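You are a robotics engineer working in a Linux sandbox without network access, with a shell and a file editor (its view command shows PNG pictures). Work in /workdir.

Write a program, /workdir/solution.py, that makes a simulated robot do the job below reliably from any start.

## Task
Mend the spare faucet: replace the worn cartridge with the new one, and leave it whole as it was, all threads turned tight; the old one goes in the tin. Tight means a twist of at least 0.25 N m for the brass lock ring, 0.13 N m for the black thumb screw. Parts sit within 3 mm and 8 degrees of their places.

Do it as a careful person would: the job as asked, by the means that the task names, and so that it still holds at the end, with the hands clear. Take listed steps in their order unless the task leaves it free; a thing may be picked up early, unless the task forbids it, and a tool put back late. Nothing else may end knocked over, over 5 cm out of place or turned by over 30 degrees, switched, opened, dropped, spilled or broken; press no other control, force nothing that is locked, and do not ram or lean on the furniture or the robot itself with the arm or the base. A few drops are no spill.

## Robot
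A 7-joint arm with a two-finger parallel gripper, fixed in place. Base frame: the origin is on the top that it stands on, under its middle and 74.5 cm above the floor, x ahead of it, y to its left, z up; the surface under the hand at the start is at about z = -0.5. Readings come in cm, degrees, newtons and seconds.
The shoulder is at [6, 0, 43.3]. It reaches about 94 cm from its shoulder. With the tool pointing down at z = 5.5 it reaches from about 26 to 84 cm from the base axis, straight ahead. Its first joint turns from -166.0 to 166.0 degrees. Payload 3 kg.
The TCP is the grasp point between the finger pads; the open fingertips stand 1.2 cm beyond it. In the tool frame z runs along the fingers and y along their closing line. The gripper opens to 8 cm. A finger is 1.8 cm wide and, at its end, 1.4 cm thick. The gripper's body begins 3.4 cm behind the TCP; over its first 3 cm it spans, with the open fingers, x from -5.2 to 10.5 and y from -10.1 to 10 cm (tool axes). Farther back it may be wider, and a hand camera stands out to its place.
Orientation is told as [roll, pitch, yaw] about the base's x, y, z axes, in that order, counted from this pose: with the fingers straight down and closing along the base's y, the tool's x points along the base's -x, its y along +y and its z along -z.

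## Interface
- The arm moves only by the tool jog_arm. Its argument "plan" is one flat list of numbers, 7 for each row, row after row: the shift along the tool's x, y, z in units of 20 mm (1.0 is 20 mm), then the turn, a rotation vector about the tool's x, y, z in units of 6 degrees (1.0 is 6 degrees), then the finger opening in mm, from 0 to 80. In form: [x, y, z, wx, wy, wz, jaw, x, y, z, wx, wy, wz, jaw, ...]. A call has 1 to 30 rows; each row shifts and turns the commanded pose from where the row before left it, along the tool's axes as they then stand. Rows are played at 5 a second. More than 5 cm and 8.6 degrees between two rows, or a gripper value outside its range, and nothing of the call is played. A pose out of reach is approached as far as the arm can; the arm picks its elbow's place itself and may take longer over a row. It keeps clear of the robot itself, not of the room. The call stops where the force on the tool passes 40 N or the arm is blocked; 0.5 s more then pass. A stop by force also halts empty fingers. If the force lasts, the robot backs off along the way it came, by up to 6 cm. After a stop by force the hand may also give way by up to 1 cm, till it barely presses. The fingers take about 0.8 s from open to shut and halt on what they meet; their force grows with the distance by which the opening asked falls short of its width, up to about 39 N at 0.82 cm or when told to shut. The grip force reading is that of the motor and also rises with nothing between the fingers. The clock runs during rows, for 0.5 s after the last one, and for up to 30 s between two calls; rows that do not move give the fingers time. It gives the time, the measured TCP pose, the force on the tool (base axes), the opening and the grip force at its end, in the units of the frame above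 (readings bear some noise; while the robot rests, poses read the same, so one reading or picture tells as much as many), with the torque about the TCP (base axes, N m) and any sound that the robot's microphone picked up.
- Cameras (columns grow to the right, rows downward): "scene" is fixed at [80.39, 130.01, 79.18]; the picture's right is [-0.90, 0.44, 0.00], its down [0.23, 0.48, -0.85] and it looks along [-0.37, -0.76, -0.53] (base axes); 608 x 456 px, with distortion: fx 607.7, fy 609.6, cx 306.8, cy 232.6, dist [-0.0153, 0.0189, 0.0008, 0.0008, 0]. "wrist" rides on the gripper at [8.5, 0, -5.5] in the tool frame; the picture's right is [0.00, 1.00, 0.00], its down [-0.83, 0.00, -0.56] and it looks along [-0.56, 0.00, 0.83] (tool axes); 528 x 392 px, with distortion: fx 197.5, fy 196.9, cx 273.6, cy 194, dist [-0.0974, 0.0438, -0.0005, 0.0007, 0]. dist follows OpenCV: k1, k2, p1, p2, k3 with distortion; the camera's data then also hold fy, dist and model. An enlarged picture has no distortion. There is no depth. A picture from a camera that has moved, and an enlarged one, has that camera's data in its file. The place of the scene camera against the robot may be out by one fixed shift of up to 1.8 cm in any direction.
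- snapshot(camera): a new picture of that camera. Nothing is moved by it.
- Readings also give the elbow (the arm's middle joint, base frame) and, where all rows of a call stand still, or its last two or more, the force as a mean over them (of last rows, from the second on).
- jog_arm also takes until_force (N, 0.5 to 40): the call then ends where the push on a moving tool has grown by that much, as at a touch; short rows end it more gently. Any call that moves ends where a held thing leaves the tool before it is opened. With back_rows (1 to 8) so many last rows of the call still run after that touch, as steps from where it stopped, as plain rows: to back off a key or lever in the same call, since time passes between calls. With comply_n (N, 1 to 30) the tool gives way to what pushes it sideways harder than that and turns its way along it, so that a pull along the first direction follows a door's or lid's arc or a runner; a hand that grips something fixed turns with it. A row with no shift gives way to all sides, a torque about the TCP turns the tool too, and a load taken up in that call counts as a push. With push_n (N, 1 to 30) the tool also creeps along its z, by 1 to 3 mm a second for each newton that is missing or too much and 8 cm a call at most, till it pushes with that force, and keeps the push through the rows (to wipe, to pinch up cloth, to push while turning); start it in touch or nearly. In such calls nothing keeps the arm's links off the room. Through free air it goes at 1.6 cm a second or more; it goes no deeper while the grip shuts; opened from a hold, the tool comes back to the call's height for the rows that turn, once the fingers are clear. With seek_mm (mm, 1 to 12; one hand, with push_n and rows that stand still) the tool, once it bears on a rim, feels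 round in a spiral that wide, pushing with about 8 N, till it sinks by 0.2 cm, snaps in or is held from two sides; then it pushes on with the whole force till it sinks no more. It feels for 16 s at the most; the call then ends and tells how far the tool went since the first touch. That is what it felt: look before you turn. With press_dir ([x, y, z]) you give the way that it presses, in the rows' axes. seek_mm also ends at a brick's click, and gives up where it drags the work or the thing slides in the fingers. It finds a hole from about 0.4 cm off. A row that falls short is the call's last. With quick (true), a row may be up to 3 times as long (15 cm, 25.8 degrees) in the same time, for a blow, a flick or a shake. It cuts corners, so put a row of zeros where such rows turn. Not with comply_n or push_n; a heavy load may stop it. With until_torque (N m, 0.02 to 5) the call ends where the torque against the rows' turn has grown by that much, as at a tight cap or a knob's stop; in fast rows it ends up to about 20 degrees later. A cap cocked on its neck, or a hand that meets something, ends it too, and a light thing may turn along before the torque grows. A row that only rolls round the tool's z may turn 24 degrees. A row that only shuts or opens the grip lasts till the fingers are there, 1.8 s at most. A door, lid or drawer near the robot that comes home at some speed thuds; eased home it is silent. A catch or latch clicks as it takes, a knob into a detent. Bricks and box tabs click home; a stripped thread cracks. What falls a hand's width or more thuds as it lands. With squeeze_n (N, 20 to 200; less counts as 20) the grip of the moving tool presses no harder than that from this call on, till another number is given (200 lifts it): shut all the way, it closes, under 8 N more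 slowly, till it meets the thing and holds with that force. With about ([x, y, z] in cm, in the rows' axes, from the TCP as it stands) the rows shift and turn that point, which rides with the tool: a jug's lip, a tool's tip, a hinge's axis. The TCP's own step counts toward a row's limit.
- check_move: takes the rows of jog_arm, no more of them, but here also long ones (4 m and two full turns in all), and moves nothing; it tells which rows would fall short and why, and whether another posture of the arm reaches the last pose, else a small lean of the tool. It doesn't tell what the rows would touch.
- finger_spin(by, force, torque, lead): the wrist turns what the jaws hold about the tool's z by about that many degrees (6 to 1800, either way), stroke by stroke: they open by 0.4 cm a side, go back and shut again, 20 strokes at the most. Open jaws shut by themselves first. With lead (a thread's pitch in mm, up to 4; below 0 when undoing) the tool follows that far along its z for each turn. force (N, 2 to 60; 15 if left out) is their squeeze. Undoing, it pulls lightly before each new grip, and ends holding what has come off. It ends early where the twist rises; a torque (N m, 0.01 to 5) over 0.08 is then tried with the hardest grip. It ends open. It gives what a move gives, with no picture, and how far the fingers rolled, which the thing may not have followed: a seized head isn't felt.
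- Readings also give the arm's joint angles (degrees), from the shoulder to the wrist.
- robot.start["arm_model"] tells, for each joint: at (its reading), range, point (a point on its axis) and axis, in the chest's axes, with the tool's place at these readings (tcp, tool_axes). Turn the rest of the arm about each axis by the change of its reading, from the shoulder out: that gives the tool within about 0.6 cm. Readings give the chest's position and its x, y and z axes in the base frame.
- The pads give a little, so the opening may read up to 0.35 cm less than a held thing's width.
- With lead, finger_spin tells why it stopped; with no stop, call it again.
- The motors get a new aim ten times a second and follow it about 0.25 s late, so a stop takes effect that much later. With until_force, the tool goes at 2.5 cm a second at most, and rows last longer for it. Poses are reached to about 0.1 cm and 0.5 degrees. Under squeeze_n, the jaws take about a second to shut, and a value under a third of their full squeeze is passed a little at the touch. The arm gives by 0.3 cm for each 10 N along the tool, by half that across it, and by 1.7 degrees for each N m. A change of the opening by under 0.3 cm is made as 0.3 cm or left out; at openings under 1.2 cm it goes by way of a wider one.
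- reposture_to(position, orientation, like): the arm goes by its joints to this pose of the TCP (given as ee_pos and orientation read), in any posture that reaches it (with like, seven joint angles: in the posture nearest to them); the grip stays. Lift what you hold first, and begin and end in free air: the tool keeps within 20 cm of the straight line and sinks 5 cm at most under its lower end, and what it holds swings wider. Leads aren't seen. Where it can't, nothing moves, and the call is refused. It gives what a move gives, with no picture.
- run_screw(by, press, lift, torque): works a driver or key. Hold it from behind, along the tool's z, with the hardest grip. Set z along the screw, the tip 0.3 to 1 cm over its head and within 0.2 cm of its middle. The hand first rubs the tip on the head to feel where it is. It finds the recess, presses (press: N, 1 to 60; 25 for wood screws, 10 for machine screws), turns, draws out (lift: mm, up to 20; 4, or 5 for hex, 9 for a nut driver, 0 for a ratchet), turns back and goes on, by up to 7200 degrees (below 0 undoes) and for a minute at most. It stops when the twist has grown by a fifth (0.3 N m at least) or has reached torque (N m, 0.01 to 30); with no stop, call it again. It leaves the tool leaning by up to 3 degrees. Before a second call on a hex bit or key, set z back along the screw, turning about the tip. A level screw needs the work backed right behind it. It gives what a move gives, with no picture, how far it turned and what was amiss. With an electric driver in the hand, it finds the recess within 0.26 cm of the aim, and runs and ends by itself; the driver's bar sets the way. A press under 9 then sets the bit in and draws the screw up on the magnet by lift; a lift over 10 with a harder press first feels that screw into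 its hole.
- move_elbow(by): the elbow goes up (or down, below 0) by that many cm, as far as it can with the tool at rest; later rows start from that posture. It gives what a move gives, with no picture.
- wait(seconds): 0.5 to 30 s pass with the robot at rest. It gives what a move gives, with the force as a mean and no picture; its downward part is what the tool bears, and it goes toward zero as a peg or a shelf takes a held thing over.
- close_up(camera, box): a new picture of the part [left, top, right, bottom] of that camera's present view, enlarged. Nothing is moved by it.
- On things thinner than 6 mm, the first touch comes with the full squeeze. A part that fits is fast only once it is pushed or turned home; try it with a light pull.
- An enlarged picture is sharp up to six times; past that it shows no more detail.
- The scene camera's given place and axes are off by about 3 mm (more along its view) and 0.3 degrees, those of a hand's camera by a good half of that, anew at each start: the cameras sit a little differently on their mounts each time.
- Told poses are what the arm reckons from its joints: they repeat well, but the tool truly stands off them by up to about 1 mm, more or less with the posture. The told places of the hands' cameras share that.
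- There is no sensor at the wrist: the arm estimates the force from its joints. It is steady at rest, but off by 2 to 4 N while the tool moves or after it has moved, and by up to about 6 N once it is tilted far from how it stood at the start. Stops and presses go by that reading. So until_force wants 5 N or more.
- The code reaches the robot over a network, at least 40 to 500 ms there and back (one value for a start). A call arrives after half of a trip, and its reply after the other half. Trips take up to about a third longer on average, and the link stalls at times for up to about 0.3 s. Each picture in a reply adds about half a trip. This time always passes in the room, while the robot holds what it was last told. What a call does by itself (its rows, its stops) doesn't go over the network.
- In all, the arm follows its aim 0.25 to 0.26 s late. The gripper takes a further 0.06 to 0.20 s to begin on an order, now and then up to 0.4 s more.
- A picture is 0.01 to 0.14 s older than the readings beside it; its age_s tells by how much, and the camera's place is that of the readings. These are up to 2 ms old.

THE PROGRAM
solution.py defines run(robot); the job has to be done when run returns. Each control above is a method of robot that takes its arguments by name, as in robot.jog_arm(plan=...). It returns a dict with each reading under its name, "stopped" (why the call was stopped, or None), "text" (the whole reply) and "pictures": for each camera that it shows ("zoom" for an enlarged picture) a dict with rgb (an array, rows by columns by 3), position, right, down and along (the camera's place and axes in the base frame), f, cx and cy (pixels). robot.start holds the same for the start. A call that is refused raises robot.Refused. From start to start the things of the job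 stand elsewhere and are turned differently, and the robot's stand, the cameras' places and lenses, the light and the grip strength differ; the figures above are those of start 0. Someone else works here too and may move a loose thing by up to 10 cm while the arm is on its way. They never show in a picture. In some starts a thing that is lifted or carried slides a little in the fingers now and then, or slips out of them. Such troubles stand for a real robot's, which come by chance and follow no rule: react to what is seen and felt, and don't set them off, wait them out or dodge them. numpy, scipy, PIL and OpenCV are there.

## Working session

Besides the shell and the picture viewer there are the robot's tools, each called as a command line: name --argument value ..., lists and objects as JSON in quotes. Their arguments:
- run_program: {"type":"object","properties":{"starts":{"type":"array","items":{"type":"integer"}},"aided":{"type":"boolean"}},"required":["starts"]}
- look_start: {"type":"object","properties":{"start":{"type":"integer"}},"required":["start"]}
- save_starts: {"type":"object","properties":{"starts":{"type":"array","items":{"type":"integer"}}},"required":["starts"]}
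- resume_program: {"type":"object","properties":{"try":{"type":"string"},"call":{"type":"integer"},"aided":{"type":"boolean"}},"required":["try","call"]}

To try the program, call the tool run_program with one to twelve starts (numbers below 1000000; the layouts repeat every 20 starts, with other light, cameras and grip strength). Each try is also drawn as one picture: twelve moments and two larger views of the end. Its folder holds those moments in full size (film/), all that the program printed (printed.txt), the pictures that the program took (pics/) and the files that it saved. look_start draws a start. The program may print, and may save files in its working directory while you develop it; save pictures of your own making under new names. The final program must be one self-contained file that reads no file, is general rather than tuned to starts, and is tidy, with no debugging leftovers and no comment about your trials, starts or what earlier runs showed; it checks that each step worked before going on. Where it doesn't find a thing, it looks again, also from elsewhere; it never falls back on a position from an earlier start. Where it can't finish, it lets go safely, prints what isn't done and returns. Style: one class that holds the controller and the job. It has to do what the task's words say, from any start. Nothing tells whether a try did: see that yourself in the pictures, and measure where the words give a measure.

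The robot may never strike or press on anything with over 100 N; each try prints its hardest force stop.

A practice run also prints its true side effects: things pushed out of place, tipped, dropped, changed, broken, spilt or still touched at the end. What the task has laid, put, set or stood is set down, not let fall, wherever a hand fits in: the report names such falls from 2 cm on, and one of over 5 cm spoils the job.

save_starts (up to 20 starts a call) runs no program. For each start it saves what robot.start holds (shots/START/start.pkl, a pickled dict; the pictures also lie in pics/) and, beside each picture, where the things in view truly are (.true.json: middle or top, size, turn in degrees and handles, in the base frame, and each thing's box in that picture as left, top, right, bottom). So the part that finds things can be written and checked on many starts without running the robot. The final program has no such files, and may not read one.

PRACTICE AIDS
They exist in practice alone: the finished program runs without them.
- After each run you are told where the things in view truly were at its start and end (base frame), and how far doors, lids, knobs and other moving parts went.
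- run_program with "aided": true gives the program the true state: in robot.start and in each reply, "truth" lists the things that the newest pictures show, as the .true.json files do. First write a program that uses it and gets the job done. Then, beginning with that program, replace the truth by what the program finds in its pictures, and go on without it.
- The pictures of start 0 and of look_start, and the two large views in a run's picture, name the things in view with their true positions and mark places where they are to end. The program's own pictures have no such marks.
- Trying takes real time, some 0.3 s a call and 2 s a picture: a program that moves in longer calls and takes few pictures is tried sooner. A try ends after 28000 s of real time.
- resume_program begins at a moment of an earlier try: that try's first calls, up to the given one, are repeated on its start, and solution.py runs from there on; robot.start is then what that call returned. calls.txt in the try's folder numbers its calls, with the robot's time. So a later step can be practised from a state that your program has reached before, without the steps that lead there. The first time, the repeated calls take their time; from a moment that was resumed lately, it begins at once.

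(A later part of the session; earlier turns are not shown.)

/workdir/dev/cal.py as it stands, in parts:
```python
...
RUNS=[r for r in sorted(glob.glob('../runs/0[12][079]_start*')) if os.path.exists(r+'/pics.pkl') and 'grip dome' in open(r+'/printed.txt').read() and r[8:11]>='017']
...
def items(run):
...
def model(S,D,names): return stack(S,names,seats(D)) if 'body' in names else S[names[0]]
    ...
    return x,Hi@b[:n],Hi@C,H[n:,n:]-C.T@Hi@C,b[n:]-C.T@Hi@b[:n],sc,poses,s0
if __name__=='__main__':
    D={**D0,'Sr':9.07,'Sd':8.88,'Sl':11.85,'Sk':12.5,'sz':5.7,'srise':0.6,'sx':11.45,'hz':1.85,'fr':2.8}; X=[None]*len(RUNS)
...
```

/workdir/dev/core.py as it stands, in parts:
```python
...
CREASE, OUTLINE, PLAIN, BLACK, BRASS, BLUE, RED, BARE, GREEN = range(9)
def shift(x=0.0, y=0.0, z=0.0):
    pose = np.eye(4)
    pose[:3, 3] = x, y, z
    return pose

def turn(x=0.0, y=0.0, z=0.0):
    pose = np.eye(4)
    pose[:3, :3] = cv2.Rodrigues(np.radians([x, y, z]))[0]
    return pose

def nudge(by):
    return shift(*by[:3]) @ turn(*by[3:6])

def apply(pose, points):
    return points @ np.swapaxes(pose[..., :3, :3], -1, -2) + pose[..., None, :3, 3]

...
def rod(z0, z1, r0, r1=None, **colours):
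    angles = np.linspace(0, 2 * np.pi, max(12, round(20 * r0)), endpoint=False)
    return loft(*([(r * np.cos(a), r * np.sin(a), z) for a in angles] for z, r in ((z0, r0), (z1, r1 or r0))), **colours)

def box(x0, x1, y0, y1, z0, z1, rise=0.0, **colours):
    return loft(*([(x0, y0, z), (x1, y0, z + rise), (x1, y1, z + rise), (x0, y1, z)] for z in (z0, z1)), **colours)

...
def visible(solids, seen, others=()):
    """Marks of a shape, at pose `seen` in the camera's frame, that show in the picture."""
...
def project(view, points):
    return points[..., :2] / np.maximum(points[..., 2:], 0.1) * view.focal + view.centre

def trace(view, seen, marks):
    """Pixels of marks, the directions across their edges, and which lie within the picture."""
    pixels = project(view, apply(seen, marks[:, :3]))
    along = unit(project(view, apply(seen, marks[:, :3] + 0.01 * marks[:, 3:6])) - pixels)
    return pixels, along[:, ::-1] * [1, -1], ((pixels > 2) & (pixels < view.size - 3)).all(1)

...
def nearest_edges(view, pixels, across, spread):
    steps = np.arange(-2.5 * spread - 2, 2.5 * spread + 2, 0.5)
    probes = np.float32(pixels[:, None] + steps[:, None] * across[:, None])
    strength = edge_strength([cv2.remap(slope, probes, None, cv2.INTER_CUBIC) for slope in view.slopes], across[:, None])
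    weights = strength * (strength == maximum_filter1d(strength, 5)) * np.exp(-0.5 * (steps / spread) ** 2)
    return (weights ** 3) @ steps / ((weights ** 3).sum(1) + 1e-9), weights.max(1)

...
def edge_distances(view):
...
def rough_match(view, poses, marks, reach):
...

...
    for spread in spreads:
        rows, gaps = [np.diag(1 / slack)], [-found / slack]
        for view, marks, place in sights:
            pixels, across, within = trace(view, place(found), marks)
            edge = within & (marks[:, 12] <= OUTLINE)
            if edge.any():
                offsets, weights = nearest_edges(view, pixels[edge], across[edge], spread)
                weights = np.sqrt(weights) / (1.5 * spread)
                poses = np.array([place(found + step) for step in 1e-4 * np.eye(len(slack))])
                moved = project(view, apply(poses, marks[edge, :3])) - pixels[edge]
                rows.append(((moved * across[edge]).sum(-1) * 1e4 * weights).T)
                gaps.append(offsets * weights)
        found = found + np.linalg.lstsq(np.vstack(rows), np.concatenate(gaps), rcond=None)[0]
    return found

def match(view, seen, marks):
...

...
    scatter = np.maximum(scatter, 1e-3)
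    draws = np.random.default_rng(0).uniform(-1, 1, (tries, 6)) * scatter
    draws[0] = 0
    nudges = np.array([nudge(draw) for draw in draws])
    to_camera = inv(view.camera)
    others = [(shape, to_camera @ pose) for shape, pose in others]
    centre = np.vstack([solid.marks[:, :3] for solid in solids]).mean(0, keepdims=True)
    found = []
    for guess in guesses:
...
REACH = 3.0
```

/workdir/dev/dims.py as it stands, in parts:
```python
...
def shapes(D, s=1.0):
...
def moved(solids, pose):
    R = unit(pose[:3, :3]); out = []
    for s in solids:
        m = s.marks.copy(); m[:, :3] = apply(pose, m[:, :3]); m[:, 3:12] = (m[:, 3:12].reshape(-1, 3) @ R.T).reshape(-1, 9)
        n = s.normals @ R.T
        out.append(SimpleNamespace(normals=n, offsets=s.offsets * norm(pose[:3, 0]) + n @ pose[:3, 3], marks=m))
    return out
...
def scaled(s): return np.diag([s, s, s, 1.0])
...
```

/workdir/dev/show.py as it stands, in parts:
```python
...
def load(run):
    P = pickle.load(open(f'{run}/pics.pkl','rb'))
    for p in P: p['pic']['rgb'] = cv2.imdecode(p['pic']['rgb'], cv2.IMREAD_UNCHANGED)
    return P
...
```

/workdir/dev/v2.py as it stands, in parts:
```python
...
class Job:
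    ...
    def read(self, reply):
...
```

View /workdir/m1.png

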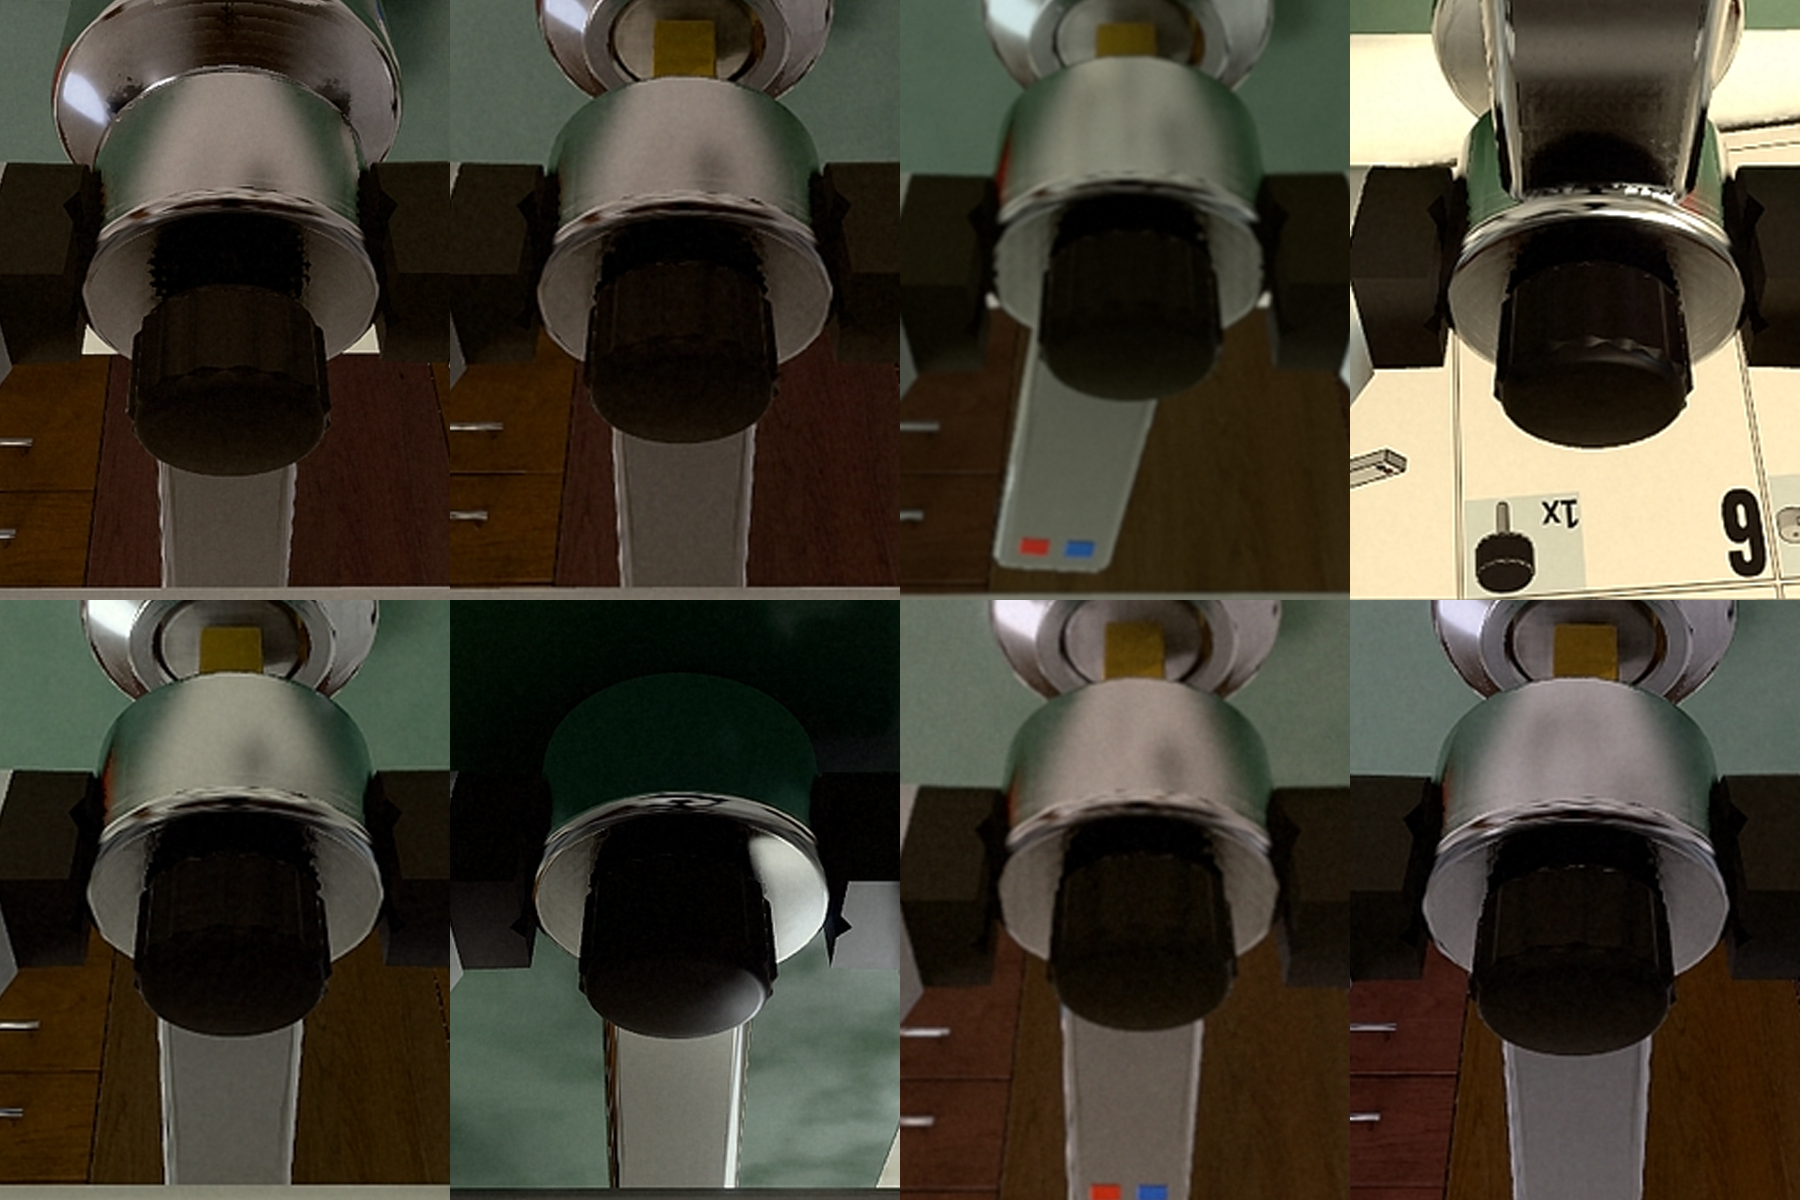

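```bash
cd /workdir/dev && python3 - << 'EOF'
s=open('core.py').read()
s=s[:s.index('def locate(')]
s=s.replace("""def polish(sights, slack, spreads):
    found = np.zeros(len(slack))
""","""def polish(sights, found, slack, spreads):
""")
s+='''
def locate(view, solids, guesses, scatter, others=(), pivot=None, tries=3000, keep=24):
    scatter = np.maximum(scatter, 1e-3)
    draws = np.random.default_rng(0).uniform(-1, 1, (tries, 6)) * scatter
    draws[0] = 0
    nudges = np.array([nudge(draw) for draw in draws])
    to_camera = inv(view.camera)
    others = [(shape, to_camera @ pose) for shape, pose in others]
    centre = np.vstack([solid.marks[:, :3] for solid in solids]).mean(0, keepdims=True)
    found = []
    for guess in guesses:
        about = shift(*apply(guess, centre)[0]) if pivot is None else pivot
        outer, inner = to_camera @ about, inv(about) @ guess
        scores = rough_match(view, outer @ nudges @ inner, visible(solids, outer @ inner), REACH)
        found += [(scores[i], outer, draws[i], inner) for i in np.argsort(-scores)[:keep // len(guesses) + 1]]
    for count, spreads in ((keep, (4, 3, 2, 2, 1.5)), (3, (2, 1.5, 1.5, 1.5))):
        best, found = sorted(found, key=lambda entry: -entry[0])[:count], []
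        for _, outer, by, inner in best:
            place = lambda by: outer @ nudge(by) @ inner
            marks = visible(solids, place(by), others)
            by = polish([(view, marks, place)], by, scatter / 2, spreads)
            found.append((match(view, place(by), marks), outer, by, inner))
    score, outer, by, inner = max(found, key=lambda entry: entry[0])
    return score, view.camera @ outer @ nudge(by) @ inner
REACH = 3.0
'''
open('core.py','w').write(s)
EOF
cat > t5.py << 'EOF'
from cal import *
D,X,R=pickle.load(open('cal.pkl','rb'))
L=dict(lr=1.77,l0=0.0,lz=1.9,lr1=1.6,lz1=2.1,hx=8.3,hy=.93,hz=1.79,hrise=.85,ht=.39,mx=7.42,my=.43,mw=.28,k0=2.1,kr=1.02,k1=3.0,kr1=0.85,k2=3.2)
def lever(L):
    d=SimpleNamespace(**L); k = d.hrise / (d.hx - 1.5); mz = d.hz + k * (d.mx - d.mw - 1.5) + 0.02
    return [rod(d.l0, d.lz, d.lr), rod(d.lz,d.lz1,d.lr,d.lr1,cap=BARE), box(1.5, d.hx, -d.hy, d.hy, d.hz - d.ht, d.hz, d.hrise, cap=BARE)] + [box(d.mx - d.mw, d.mx + d.mw, y - d.mw, y + d.mw, mz - 0.2, mz, 2 * d.mw * k, cap=c) for y, c in ((d.my, BLUE), (-d.my, RED))]+[rod(d.k0,d.k1,d.kr,side=BLACK),rod(d.k1,d.k2,d.kr,d.kr1,cap=BLACK)]
def hand(width):
    w = width / 2
    return [box(-2, 2, -10.2, 10.2, -11, -3.65), box(-.9, .9, w, w + 1.4, -1, 1.2), box(-.9, .9, -w - 1.4, -w, -1, 1.2), box(-1, 1, w + .6, w + 3, -3.4, -1), box(-1, 1, -w - 3, -w - .6, -3.4, -1)]
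data=[]
for k in range(len(RUNS)):
    I,s0,T0=items(RUNS[k]); g=X[k]; n=0
    for i in I:
        if i.names!=['lever']: continue
        n+=i.tag=='gripped lever'
        if i.tag=='gripped lever' and n==1 or 'start11' in RUNS[k] and n>1: continue
        i.view.camera=i.view.camera@nudge(g[7:13]); i.s=s0+g[6]; i.run=RUNS[k][17:]; i.view.distances=edge_distances(i.view)
        if i.tag=='gripped lever' or i.mode=='board':
            i.mode='board'; i.T=shift(*i.T[:2,3],T0[2,3]+g[2])@turn(z=np.degrees(np.arctan2(i.T[1,0],i.T[0,0])))
        data.append(i)
def loc(a):
    i=data[a[0]]; M=moved(lever(a[1]),scaled(i.s)); o=[(hand(i.width),i.tool)]
    if i.mode=='board': return locate(i.view,M,[i.T],[.4,.4,.06,.3,.3,5],o,tries=1500,keep=8)
    return locate(i.view,M,[i.T],[.4,.05,.5,1,6,10],o,pivot=i.tool)
if __name__=='__main__':
  for rep in range(3):
    with Pool(2) as p: P=p.map(loc,[(k,L) for k in range(len(data))])
    print(np.mean([p[0] for p in P]))
    if rep==2: break
    T=[p[1] for p in P]
    for spread in (3,2,2,1.5,1.5,1.5):
        M=lever(L); A=np.vstack([m.marks for m in M])[:,:3]; o=0
        for m in M: m.marks=np.c_[m.marks,o+np.arange(len(m.marks))]; o+=len(m.marks)
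        dA=np.array([(np.vstack([m.marks for m in lever({**L,k:L[k]+1e-6})])[:,:3]-A)*100 for k in L]); H=np.eye(len(L))/.05**2; b=np.zeros(len(L))
        for j,i in enumerate(data):
            if i.mode!='board': continue
            pl=lambda d: inv(i.view.camera)@T[j]@nudge([d[0],d[1],0,0,0,d[2]])@scaled(i.s); seen=pl([0,0,0])
            m=visible(M,seen,[(hand(i.width),inv(i.view.camera)@i.tool)]); px,ac,wi=trace(i.view,seen,m); e=wi&(m[:,12]<=OUTLINE); m,px,ac=m[e],px[e],ac[e]
            off,w=nearest_edges(i.view,px,ac,spread); q=np.sqrt(w)/spread/1.5
            mv=[project(i.view,apply(pl(d),m[:,:3])) for d in np.eye(3)*1e-4]+list(project(i.view,apply(seen,m[:,:3]+dA[:,m[:,13].astype(int)])))
            J=((mv-px)*ac).sum(-1).T*1e4*q[:,None]; a,c=J[:,:3],J[:,3:]; pi=np.linalg.pinv(a); c=c-a@pi@c; H+=c.T@c; b+=c.T@(off*q); d=pi@(off*q); T[j]=T[j]@nudge([d[0],d[1],0,0,0,d[2]])
        L={k:v+1.3*e for (k,v),e in zip(L.items(),np.linalg.solve(H,b))}
    print({k:round(float(v),3) for k,v in L.items()})
  for run in dict.fromkeys(i.run for i in data):
    o=[]
    for i,(sc,T) in zip(data,P):
        if i.run==run and i.tag.split()[0] in('gripped','carried','above'):
            H=inv(i.tool)@T; o.append(f"| {i.tag[0]} {sc:.2f} {H[0,3]:5.2f} {H[1,3]:5.2f} {H[2,3]:.2f} {np.degrees(H[0,2]):4.1f} {np.degrees(H[1,2]):4.1f} {np.degrees(np.arctan2(H[1,0],-H[0,0])):5.1f}")
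    print(run.ljust(3),*o)
EOF
time python3 t5.py
```

```text
0.48353572828065544Traceback (most recent call last):
  File "/workdir/dev/t5.py", line 34, in <module>
    dA=np.array([(np.vstack([m.marks for m in lever({**L,k:L[k]+1e-6})])[:,:3]-A)*100 for k in L]); H=np.eye(len(L))/.05**2; b=np.zeros(len(L))
                  ~~~~~~~~~~~~~~~~~~~~~~~~~~~~~~~~~~~~~~~~~~~~~~~~~~~~~~~~~~~~^~
ValueError: operands could not be broadcast together with shapes (773,3) (783,3) 

real	0m18.988s
user	0m24.021s
sys	0m1.644s
```

```bash
cd /workdir/dev && sed -i 's/^def lever(L):/L={k:v+np.random.default_rng(j).uniform(-2e-3,2e-3) for j,(k,v) in enumerate(L.items())}\ndef lever(L):/' t5.py && time python3 t5.py
```

```text
0.4824577264840981
{'lr': 1.804, 'l0': 0.082, 'lz': 1.885, 'lr1': 1.701, 'lz1': 2.036, 'hx': 8.302, 'hy': 0.919, 'hz': 1.815, 'hrise': 0.778, 'ht': 0.391, 'mx': 7.516, 'my': 0.453, 'mw': 0.284, 'k0': 2.088, 'kr': 1.039, 'k1': 2.898, 'kr1': 0.894, 'k2': 3.082}
0.5403118126160688
{'lr': 1.811, 'l0': 0.063, 'lz': 1.87, 'lr1': 1.71, 'lz1': 2.019, 'hx': 8.299, 'hy': 0.912, 'hz': 1.818, 'hrise': 0.771, 'ht': 0.391, 'mx': 7.516, 'my': 0.45, 'mw': 0.286, 'k0': 2.064, 'kr': 1.043, 'k1': 2.877, 'kr1': 0.897, 'k2': 3.064}
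0.5379093212208019
0   | c 0.49  0.11 -0.01 1.63 -2.6  0.1  -0.5 | g 0.59  0.17  0.01 1.65 -0.1 -0.5   0.6 | a 0.55  0.14  0.01 1.65 -0.3 -0.3   1.3
12  | c 0.48  0.07 -0.03 1.56 -7.1  0.1  -1.9 | g 0.51  0.23 -0.01 1.90 -0.0  0.1  -2.0 | a 0.51  0.22  0.03 1.98 -2.0 -0.1  -9.2
5   | c 0.51  0.01 -0.00 1.55 -3.2 -0.1  -0.3
9   | c 0.48  0.08  0.05 1.50 -2.3 -0.2  -2.0 | g 0.53  0.12 -0.02 1.64 -0.2 -0.0  -0.5 | a 0.48  0.12 -0.02 1.74 -2.6  0.0  -0.6
11  | c 0.44  0.07 -0.01 1.56 -1.3 -0.1  -0.7
13  | c 0.56 -0.07 -0.01 1.66 -2.8 -0.1   0.0 | g 0.57  0.20 -0.06 1.65 -0.1  0.1   0.7 | a 0.54  0.13  0.02 1.68  0.2 -0.2   1.1
14  | c 0.46  0.14 -0.00 1.60 -0.2 -0.1   0.5 | g 0.47  0.03 -0.04 1.58  0.0 -0.0   0.9 | a 0.47  0.01  0.02 1.57 -0.4 -0.3   1.2
16  | c 0.40  0.15 -0.01 1.71 -3.1 -0.2   0.5
19  | c 0.45  0.07  0.07 1.56 -2.6  0.0  -0.7
2   | c 0.44  0.10  0.01 1.66 -3.1  0.0  -1.1 | g 0.47  0.19  0.06 1.79 -0.2  0.1  -1.4 | a 0.51  0.11  0.04 1.89  0.4  0.1   0.0
3   | c 0.52  0.11  0.03 1.65 -3.5  0.2   0.1 | g 0.55 -0.09 -0.04 1.70 -0.0 -0.1 179.9 | a 0.57  0.01  0.01 1.66 -1.4 -0.1 179.9
4   | c 0.48 -0.25 -0.03 1.67 -2.8  0.0  -0.1 | g 0.49 -0.27 -0.01 1.58  0.0  0.2 179.6 | a 0.54 -0.07  0.01 1.58 -2.4 -0.1 178.9
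6   | c 0.57  0.10 -0.00 1.48 -3.0  0.1  -0.2 | g 0.53 -0.01  0.04 1.48 -0.1  0.0 178.3 | a 0.59 -0.02  0.01 1.51 -1.1  0.3 179.8
7   | c 0.50  0.09  0.01 1.57 -3.4 -0.2  -0.1 | g 0.50  0.16 -0.04 1.61  0.0 -0.2  -0.1 | a 0.46  0.11  0.01 1.66 -0.4 -0.3   0.4
8   | c 0.48  0.07 -0.01 1.54 -3.2  0.2  -1.2 | g 0.48  0.15 -0.04 1.55 -0.1 -0.1   1.1 | a 0.50  0.14 -0.02 1.56 -0.2 -0.0   0.5
real	0m39.732s
user	0m59.323s
sys	0m1.573s
```

```bash
cd /workdir && for s in 2 3 6 8 13; do echo -n "$s: "; grep -E 'grip dome' runs/020_start$s/printed.txt | head -1 | awk '{printf "%s N ",$5}'; awk '/touch lever/{f=1} f&&/tighten/{printf "[%s]",$(NF-1)} f&&/twist/{printf "%s,%.2f ", $6, $4-$5}' runs/020_start$s/printed.txt; echo; done
cd dev && cat > t6.py << 'EOF'
from cal import *
D,X,R=pickle.load(open('cal.pkl','rb')); S=shapes(D); A={}
for k in range(len(RUNS)):
    I,_,_=items(RUNS[k])
    for i,T,sc in zip(I,R[k][1],R[k][0]):
        if sc<0.5: continue
        m=visible(model(S,D,i.names),T,[(hand(i.width),inv(i.view.camera)@i.tool)]+([(S['screw'],T@shift(z=.75))] if i.names==['lever'] else [])); px,ac,wi=trace(i.view,T,m)
        hsv=cv2.cvtColor(cv2.GaussianBlur(np.float32(i.view.rgb)/255,(0,0),.9),cv2.COLOR_RGB2HSV)
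        for c in range(BLACK,GREEN):
            e=wi&(m[:,12]==c)
            if e.sum(): u,v=px[e].round().astype(int).T; A.setdefault((i.names[0],c),[]).append((hsv[v,u],i.view.colours[c,v,u].mean()))
np.set_printoptions(suppress=True,precision=2,linewidth=200)
for k,v in sorted(A.items()):
    h=np.vstack([a for a,_ in v]); h[:,0]=(h[:,0]+40)%360-40; print(k,*np.percentile(h,[3,20,50,80,97],axis=0).T,np.percentile([b for _,b in v],[0,10,50]))
EOF
python3 t6.py
```

```text
2: 45.6 N [-33.0]0.06,0.05 [119.0]-0.07,-0.05 [-89.0]-0.18,-0.18 [62.0]0.03,0.01 [-147.0]-0.01,0.03 [4.0]0.08,0.07 [156.0]-0.34,-0.37 [-25.0]0.13,0.15 
3: 44.2 N [-142.0]-0.14,-0.14 [10.0]0.11,0.12 [161.0]-0.01,-0.01 [-63.0]0.01,0.03 [88.0]0.03,0.03 [-120.0]0.01,0.02 [16.0]0.0,0.01 [-52.0]0.14,0.13 
6: 47.1 N [55.0]0.0,0.00 [-151.0]-0.02,-0.02 [1.0]0.02,-0.01 [152.0]0.02,0.01 [-57.0]0.01,0.02 [95.0]0.0,0.01 [-114.0]0.0,-0.01 [39.0]0.35,0.23 
8: 41.6 N [-108.0]0.01,0.01 [43.0]0.02,0.00 [-166.0]0.03,0.03 [-14.0]-0.04,-0.03 [136.0]0.01,0.00 [-73.0]-0.08,-0.09 [-133.0]0.14,0.13 [-140.0]0.16,0.12 
13: 42.3 N [-34.0]0.0,-0.01 [118.0]0.0,0.00 [-90.0]0.02,0.02 [61.0]0.01,-0.01 [-147.0]0.01,0.01 [4.0]-0.07,-0.08 [155.0]-0.07,-0.06 [53.0]0.16,0.05 
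('body', 3) [-14.5   17.66  27.22  47.21 262.33] [0.05 0.15 0.28 0.54 0.81] [0.03 0.07 0.13 0.23 0.38] [0.5  0.92 1.  ]
('body', 4) [32.51 37.47 42.45 48.47 64.29] [0.41 0.62 0.83 0.95 0.99] [0.12 0.2  0.3  0.44 0.65] [0.8  0.98 1.  ]
('body', 5) [ -7.95 133.72 218.   225.46 247.78] [0.03 0.09 0.4  0.68 0.83] [0.29 0.45 0.57 0.73 0.94] [0.  0.  0.5]
('body', 6) [-17.07  -0.62   6.33  13.9  289.12] [0.02 0.15 0.45 0.8  0.9 ] [0.4  0.53 0.67 0.82 0.98] [0.   0.18 0.5 ]
('body', 7) [-21.14  16.44  29.06 114.47 297.12] [0.01 0.06 0.11 0.22 0.89] [0.08 0.29 0.46 0.67 1.  ] [0.96 0.98 1.  ]
('dome', 7) [-18.31  16.05  31.58 111.38 289.14] [0.03 0.07 0.14 0.22 0.73] [0.16 0.3  0.41 0.53 0.71] [0.67 0.88 1.  ]
('lever', 5) [-26.3   99.77 223.73 235.68 281.84] [0.02 0.07 0.18 0.35 0.57] [0.44 0.51 0.62 0.75 0.92] [0. 0. 0.]
('lever', 6) [-9.24  1.72  7.03 13.66 43.34] [0.05 0.17 0.4  0.54 0.68] [0.52 0.59 0.74 0.85 0.98] [0.25 0.25 0.5 ]
('lever', 7) [-22.15  15.76  35.23 206.55 301.38] [0.   0.05 0.14 0.35 0.81] [0.   0.18 0.47 0.89 1.  ] [1. 1. 1.]
('new', 4) [37.93 39.79 43.06 47.04 50.92] [0.84 0.91 0.95 0.99 1.  ] [0.23 0.26 0.33 0.44 0.59] [1. 1. 1.]
('new', 5) [ 64.19 201.74 207.19 212.81 226.36] [0.09 0.49 0.85 0.96 0.99] [0.14 0.18 0.27 0.34 0.63] [0.5  0.57 0.79]
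('new', 7) [ 14.77  27.23  42.62  69.95 259.53] [0.05 0.1  0.15 0.24 0.47] [0.14 0.29 0.43 0.61 0.88] [0.88 0.98 1.  ]
('ring', 4) [30.46 39.41 43.99 50.78 60.62] [0.28 0.8  0.92 0.97 1.  ] [0.11 0.19 0.37 0.6  0.99] [0.8  0.85 0.98]
('worn', 4) [14.05 30.45 37.77 43.48 60.83] [0.36 0.62 0.79 0.92 0.99] [0.1  0.18 0.27 0.39 0.59] [0.41 0.79 0.91]
```

save_starts --starts '[20,21,22,23,24,25,26,27,28,29,30,31,32,33,34,35,36,37,38,39]'

```text
shots/20: start.pkl, pics/000_scene.true.json, pics/000_wrist.true.json
shots/21: start.pkl, pics/000_scene.true.json, pics/000_wrist.true.json
shots/22: start.pkl, pics/000_scene.true.json, pics/000_wrist.true.json
shots/23: start.pkl, pics/000_scene.true.json, pics/000_wrist.true.json
shots/24: start.pkl, pics/000_scene.true.json, pics/000_wrist.true.json
shots/25: start.pkl, pics/000_scene.true.json, pics/000_wrist.true.json
shots/26: start.pkl, pics/000_scene.true.json, pics/000_wrist.true.json
shots/27: start.pkl, pics/000_scene.true.json, pics/000_wrist.true.json
shots/28: start.pkl, pics/000_scene.true.json, pics/000_wrist.true.json
shots/29: start.pkl, pics/000_scene.true.json, pics/000_wrist.true.json
shots/30: start.pkl, pics/000_scene.true.json, pics/000_wrist.true.json
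shots/31: start.pkl, pics/000_scene.true.json, pics/000_wrist.true.json
shots/32: start.pkl, pics/000_scene.true.json, pics/000_wrist.true.json
shots/33: start.pkl, pics/000_scene.true.json, pics/000_wrist.true.json
shots/34: start.pkl, pics/000_scene.true.json, pics/000_wrist.true.json
shots/35: start.pkl, pics/000_scene.true.json, pics/000_wrist.true.json
shots/36: start.pkl, pics/000_scene.true.json, pics/000_wrist.true.json
shots/37: start.pkl, pics/000_scene.true.json, pics/000_wrist.true.json
shots/38: start.pkl, pics/000_scene.true.json, pics/000_wrist.true.json
shots/39: start.pkl, pics/000_scene.true.json, pics/000_wrist.true.json
```

```bash
cd /workdir && ls && ls dev runs && cat dev/core.py
```

```text
dev
m1.png
m2.png
mont.py
pics
runs
shots
solution.py
start0
dev:
base.py
bev.py
cal.pkl
cal.py
core.py
core0.py
dims.py
e1.py
e2.py
e3.py
lay.py
show.py
t1.py
t2.py
t3.py
t4.pkl
t4.py
t5.py
t6.py
v1.py
v2.py

runs:
002_start1
003_start1
004_start1
005_start1
006_start1
007_start1
008_start1
009_start1
010_start1
011_start1
012_start1
013_start1
014_start1
015_start1
016_start1
017_start0
018_start0
019_start12
019_start2
019_start5
019_start9
020_start10
020_start11
020_start13
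020_start14
020_start16
020_start19
020_start2
020_start3
020_start4
020_start6
020_start7
020_start8
021_start10
022_start10
from types import SimpleNamespace

import cv2
import numpy as np
from numpy.linalg import inv, norm
from scipy.ndimage import maximum_filter1d
from scipy.spatial.transform import Rotation

CREASE, OUTLINE, PLAIN, BLACK, BRASS, BLUE, RED, BARE, GREEN = range(9)

def shift(x=0.0, y=0.0, z=0.0):
    pose = np.eye(4)
    pose[:3, 3] = x, y, z
    return pose

def turn(x=0.0, y=0.0, z=0.0):
    pose = np.eye(4)
    pose[:3, :3] = cv2.Rodrigues(np.radians([x, y, z]))[0]
    return pose

def nudge(by):
    return shift(*by[:3]) @ turn(*by[3:6])

def apply(pose, points):
    return points @ np.swapaxes(pose[..., :3, :3], -1, -2) + pose[..., None, :3, 3]

def unit(vectors):
    return vectors / np.maximum(norm(vectors, axis=-1, keepdims=True), 1e-9)

def rotvec(pose):
    return Rotation.from_matrix(pose[:3, :3]).as_rotvec(degrees=True)

def loft(lower, upper, side=PLAIN, cap=PLAIN):
    lower, upper = np.array(lower, float), np.array(upper, float)
    along = np.roll(lower, -1, 0) - lower
    walls = unit(np.cross(along, upper - lower))
    axis = np.tile(unit(np.cross(along[0], along[1])), (len(walls), 1))
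    marks = []

    def strew(starts, ends, first, second, kind, spacing=0.3):
        for start, end, a, b in zip(starts, ends, first, second):
            count = max(1, round(norm(end - start) / spacing))
            marks.extend([*(start + (end - start) * (i + 0.5) / count), *unit(end - start), *a, *b, kind] for i in range(count))

    for rim, facing in ((lower, -axis), (upper, axis)):
        strew(rim, np.roll(rim, -1, 0), walls, facing, CREASE)
    strew(lower, upper, walls, np.roll(walls, 1, 0), CREASE if len(walls) == 4 else OUTLINE)
    few = slice(None, None, 1 if len(walls) == 4 else 2)
    if side != PLAIN:
        foot, head = ((rim + np.roll(rim, -1, 0))[few] / 2 for rim in (lower, upper))
        strew(foot, head, walls[few], walls[few], side, 0.6)
    if cap != PLAIN:
        inner = 0.8 * upper[few] + 0.2 * upper.mean(0)
        strew(inner, np.roll(inner, -1, 0), axis, axis, cap, 0.6)
    normals = np.vstack([walls, -axis[0], axis[0]])
    offsets = (normals * np.vstack([lower, lower[0], upper[0]])).sum(1)
    return SimpleNamespace(normals=normals, offsets=offsets, marks=np.array(marks))

def rod(z0, z1, r0, r1=None, **colours):
    angles = np.linspace(0, 2 * np.pi, max(12, round(20 * r0)), endpoint=False)
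    return loft(*([(r * np.cos(a), r * np.sin(a), z) for a in angles] for z, r in ((z0, r0), (z1, r1 or r0))), **colours)

def box(x0, x1, y0, y1, z0, z1, rise=0.0, **colours):
    return loft(*([(x0, y0, z), (x1, y0, z + rise), (x1, y1, z + rise), (x0, y1, z)] for z in (z0, z1)), **colours)

def hidden(points, eye, solids):
    """Which points the solids hide from the eye."""
    found = np.zeros(len(points), bool)
    for solid in solids:
        outside = points @ solid.normals.T - solid.offsets + 0.03
        leaving = (eye - points) @ solid.normals.T
        crossing = -outside / np.where(leaving == 0, 1e-9, leaving)
        found |= np.where(leaving < 0, crossing, 0).max(1) < np.where(leaving >= 0, crossing, 1).min(1)
    return found

def visible(solids, seen, others=()):
    """Marks of a shape, at pose `seen` in the camera's frame, that show in the picture."""
    eye = inv(seen)[:3, 3]
    marks = np.vstack([solid.marks for solid in solids])
    first, second = (((eye - marks[:, :3]) * marks[:, i:i + 3]).sum(1) > 0 for i in (6, 9))
    marks = marks[np.where(marks[:, 12] == OUTLINE, first ^ second, first | second)]
    for shape, pose in [(solids, seen), *others]:
        marks = marks[~hidden(apply(inv(pose) @ seen, marks[:, :3]), inv(pose)[:3, 3], shape)]
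    return marks

def colour_maps(rgb):
    hue, saturation, value = cv2.split(cv2.cvtColor(rgb, cv2.COLOR_RGB2HSV))
    green = (hue > 85) & (hue < 185) & (saturation > 0.13) & (value > 0.06)
    maps = np.zeros((GREEN + 1, *hue.shape), bool)
    maps[BLACK] = (value < 0.45) & (saturation * value < 0.08) & ~green
    maps[BRASS] = (hue > 22) & (hue < 80) & (saturation > 0.35)
    maps[BLUE] = (hue > 190) & (hue < 240) & (saturation > 0.45)
    maps[RED] = ((hue > 340) | (hue < 22)) & (saturation > 0.4)
    maps[BARE], maps[GREEN] = ~green, green
    return maps

def study(picture):
    camera = np.eye(4)
    camera[:3] = np.transpose([picture[key] for key in ('right', 'down', 'along', 'position')])
    rgb = cv2.GaussianBlur(np.float32(picture['rgb']) / 255, (0, 0), 0.9)
    slopes = [cv2.Sobel(np.sqrt(rgb + 0.03), cv2.CV_32F, *order) / 8 for order in ((1, 0), (0, 1))]
    return SimpleNamespace(camera=camera, focal=picture['f'], centre=np.array([picture['cx'], picture['cy']]),
                           size=np.array(rgb.shape[1::-1]), slopes=slopes, colours=colour_maps(rgb), rgb=picture['rgb'])

def project(view, points):
    return points[..., :2] / np.maximum(points[..., 2:], 0.1) * view.focal + view.centre

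def trace(view, seen, marks):
    """Pixels of marks, the directions across their edges, and which lie within the picture."""
    pixels = project(view, apply(seen, marks[:, :3]))
    along = unit(project(view, apply(seen, marks[:, :3] + 0.01 * marks[:, 3:6])) - pixels)
    return pixels, along[:, ::-1] * [1, -1], ((pixels > 2) & (pixels < view.size - 3)).all(1)

def edge_strength(slopes, across):
    x, y = across[..., :1], across[..., 1:]
    strength = np.maximum(norm(slopes[0] * x + slopes[1] * y, axis=-1) - 1.5 * norm(slopes[1] * x - slopes[0] * y, axis=-1), 0)
    return strength / (strength + 0.012)

def nearest_edges(view, pixels, across, spread):
    steps = np.arange(-2.5 * spread - 2, 2.5 * spread + 2, 0.5)
    probes = np.float32(pixels[:, None] + steps[:, None] * across[:, None])
    strength = edge_strength([cv2.remap(slope, probes, None, cv2.INTER_CUBIC) for slope in view.slopes], across[:, None])
    weights = strength * (strength == maximum_filter1d(strength, 5)) * np.exp(-0.5 * (steps / spread) ** 2)
    return (weights ** 3) @ steps / ((weights ** 3).sum(1) + 1e-9), weights.max(1)

def refine(sights, slack, spreads=(5, 4, 3, 2, 1.5, 1.5)):
    """sights: (view, solids, place(params) -> pose in the camera frame, others)"""
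    slack = np.array(slack, float)
    found = np.zeros(len(slack))
    for spread in spreads:
        rows, gaps, scores = [np.diag(1 / slack)], [-found / slack], []
        for view, solids, place, others in sights:
            seen = place(found)
            marks = visible(solids, seen, others)
            pixels, across, within = trace(view, seen, marks)
            kinds = marks[:, 12].astype(int)
            edge, face = within & (kinds <= OUTLINE), within & (kinds > OUTLINE)
            if edge.sum() < 10:
                scores.append((0, 0)); continue
            offsets, weights = nearest_edges(view, pixels[edge], across[edge], spread)
            moved = [project(view, apply(place(found + step), marks[edge, :3])) for step in np.eye(len(slack)) * 1e-4]
            rows.append(((moved - pixels[edge]) * across[edge]).sum(-1).T * 1e4 * np.sqrt(weights)[:, None] / spread / 1.5)
            gaps.append(offsets * np.sqrt(weights) / spread / 1.5)
            column, row = pixels[face].round().astype(int).T
            scores.append((weights.mean(), view.colours[kinds[face], row, column].sum() / max(face.sum(), 1)))
        found = found + np.linalg.lstsq(np.vstack(rows), np.concatenate(gaps), rcond=None)[0]
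    return found, np.mean(scores, 0)

def edge_distances(view):
    angles = np.arange(8) * np.pi / 8
    rows, columns = np.indices(view.size[::-1], np.float32)
    maps = []
    for x, y in zip(np.cos(angles), np.sin(angles)):
        strength = edge_strength(view.slopes, np.float32([x, y]))
        beside = [cv2.remap(strength, columns + float(side * x), rows + float(side * y), cv2.INTER_LINEAR) for side in (-1, 1)]
        ridge = (strength >= np.maximum(*beside)) & (strength > 0.4)
        maps.append(cv2.distanceTransform(np.uint8(~ridge), cv2.DIST_L2, 3))
    return np.array(maps)

def rough_match(view, poses, marks, reach):
    marks = marks[::len(marks) // 200 + 1]
    across = trace(view, poses[0], marks)[1]
    way = np.round(np.arctan2(across[:, 1], across[:, 0]) * 8 / np.pi).astype(int) % 8
    pixels = project(view, apply(poses, marks[:, :3])).round().astype(int)
    within = ((pixels >= 0) & (pixels < view.size)).all(-1)
    column, row = np.moveaxis(pixels * within[..., None], -1, 0)
    kinds = marks[:, 12].astype(int)
    edges = np.exp(-0.5 * (view.distances[way, row, column] / reach) ** 2)
    mean = lambda values, chosen: np.where(within, values, 0.4)[:, chosen].sum(1) / max(chosen.sum(), 1)
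    return mean(edges, kinds <= OUTLINE) * (0.3 + 0.7 * mean(view.colours[kinds, row, column], kinds > OUTLINE))

def polish(sights, found, slack, spreads):
    for spread in spreads:
        rows, gaps = [np.diag(1 / slack)], [-found / slack]
        for view, marks, place in sights:
            pixels, across, within = trace(view, place(found), marks)
            edge = within & (marks[:, 12] <= OUTLINE)
            if edge.any():
                offsets, weights = nearest_edges(view, pixels[edge], across[edge], spread)
                weights = np.sqrt(weights) / (1.5 * spread)
                poses = np.array([place(found + step) for step in 1e-4 * np.eye(len(slack))])
                moved = project(view, apply(poses, marks[edge, :3])) - pixels[edge]
                rows.append(((moved * across[edge]).sum(-1) * 1e4 * weights).T)
                gaps.append(offsets * weights)
        found = found + np.linalg.lstsq(np.vstack(rows), np.concatenate(gaps), rcond=None)[0]
    return found

def match(view, seen, marks):
    pixels, across, within = trace(view, seen, marks)
    kinds = marks[:, 12].astype(int)
    edge, face = within & (kinds <= OUTLINE), within & (kinds > OUTLINE)
    if edge.sum() < 15 or not face.any():
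        return 0.0
    column, row = pixels[face].round().astype(int).T
    weights = nearest_edges(view, pixels[edge], across[edge], 1.5)[1]
    return weights.sum() / (len(weights) + 5) * (0.3 + 0.7 * view.colours[kinds[face], row, column].mean())


def locate(view, solids, guesses, scatter, others=(), pivot=None, tries=3000, keep=24):
    scatter = np.maximum(scatter, 1e-3)
    draws = np.random.default_rng(0).uniform(-1, 1, (tries, 6)) * scatter
    draws[0] = 0
    nudges = np.array([nudge(draw) for draw in draws])
    to_camera = inv(view.camera)
    others = [(shape, to_camera @ pose) for shape, pose in others]
    centre = np.vstack([solid.marks[:, :3] for solid in solids]).mean(0, keepdims=True)
    found = []
    for guess in guesses:
        about = shift(*apply(guess, centre)[0]) if pivot is None else pivot
        outer, inner = to_camera @ about, inv(about) @ guess
        scores = rough_match(view, outer @ nudges @ inner, visible(solids, outer @ inner), REACH)
        found += [(scores[i], outer, draws[i], inner) for i in np.argsort(-scores)[:keep // len(guesses) + 1]]
    for count, spreads in ((keep, (4, 3, 2, 2, 1.5)), (3, (2, 1.5, 1.5, 1.5))):
        best, found = sorted(found, key=lambda entry: -entry[0])[:count], []
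        for _, outer, by, inner in best:
            place = lambda by: outer @ nudge(by) @ inner
            marks = visible(solids, place(by), others)
            by = polish([(view, marks, place)], by, scatter / 2, spreads)
            found.append((match(view, place(by), marks), outer, by, inner))
    score, outer, by, inner = max(found, key=lambda entry: entry[0])
    return score, view.camera @ outer @ nudge(by) @ inner
REACH = 3.0
```

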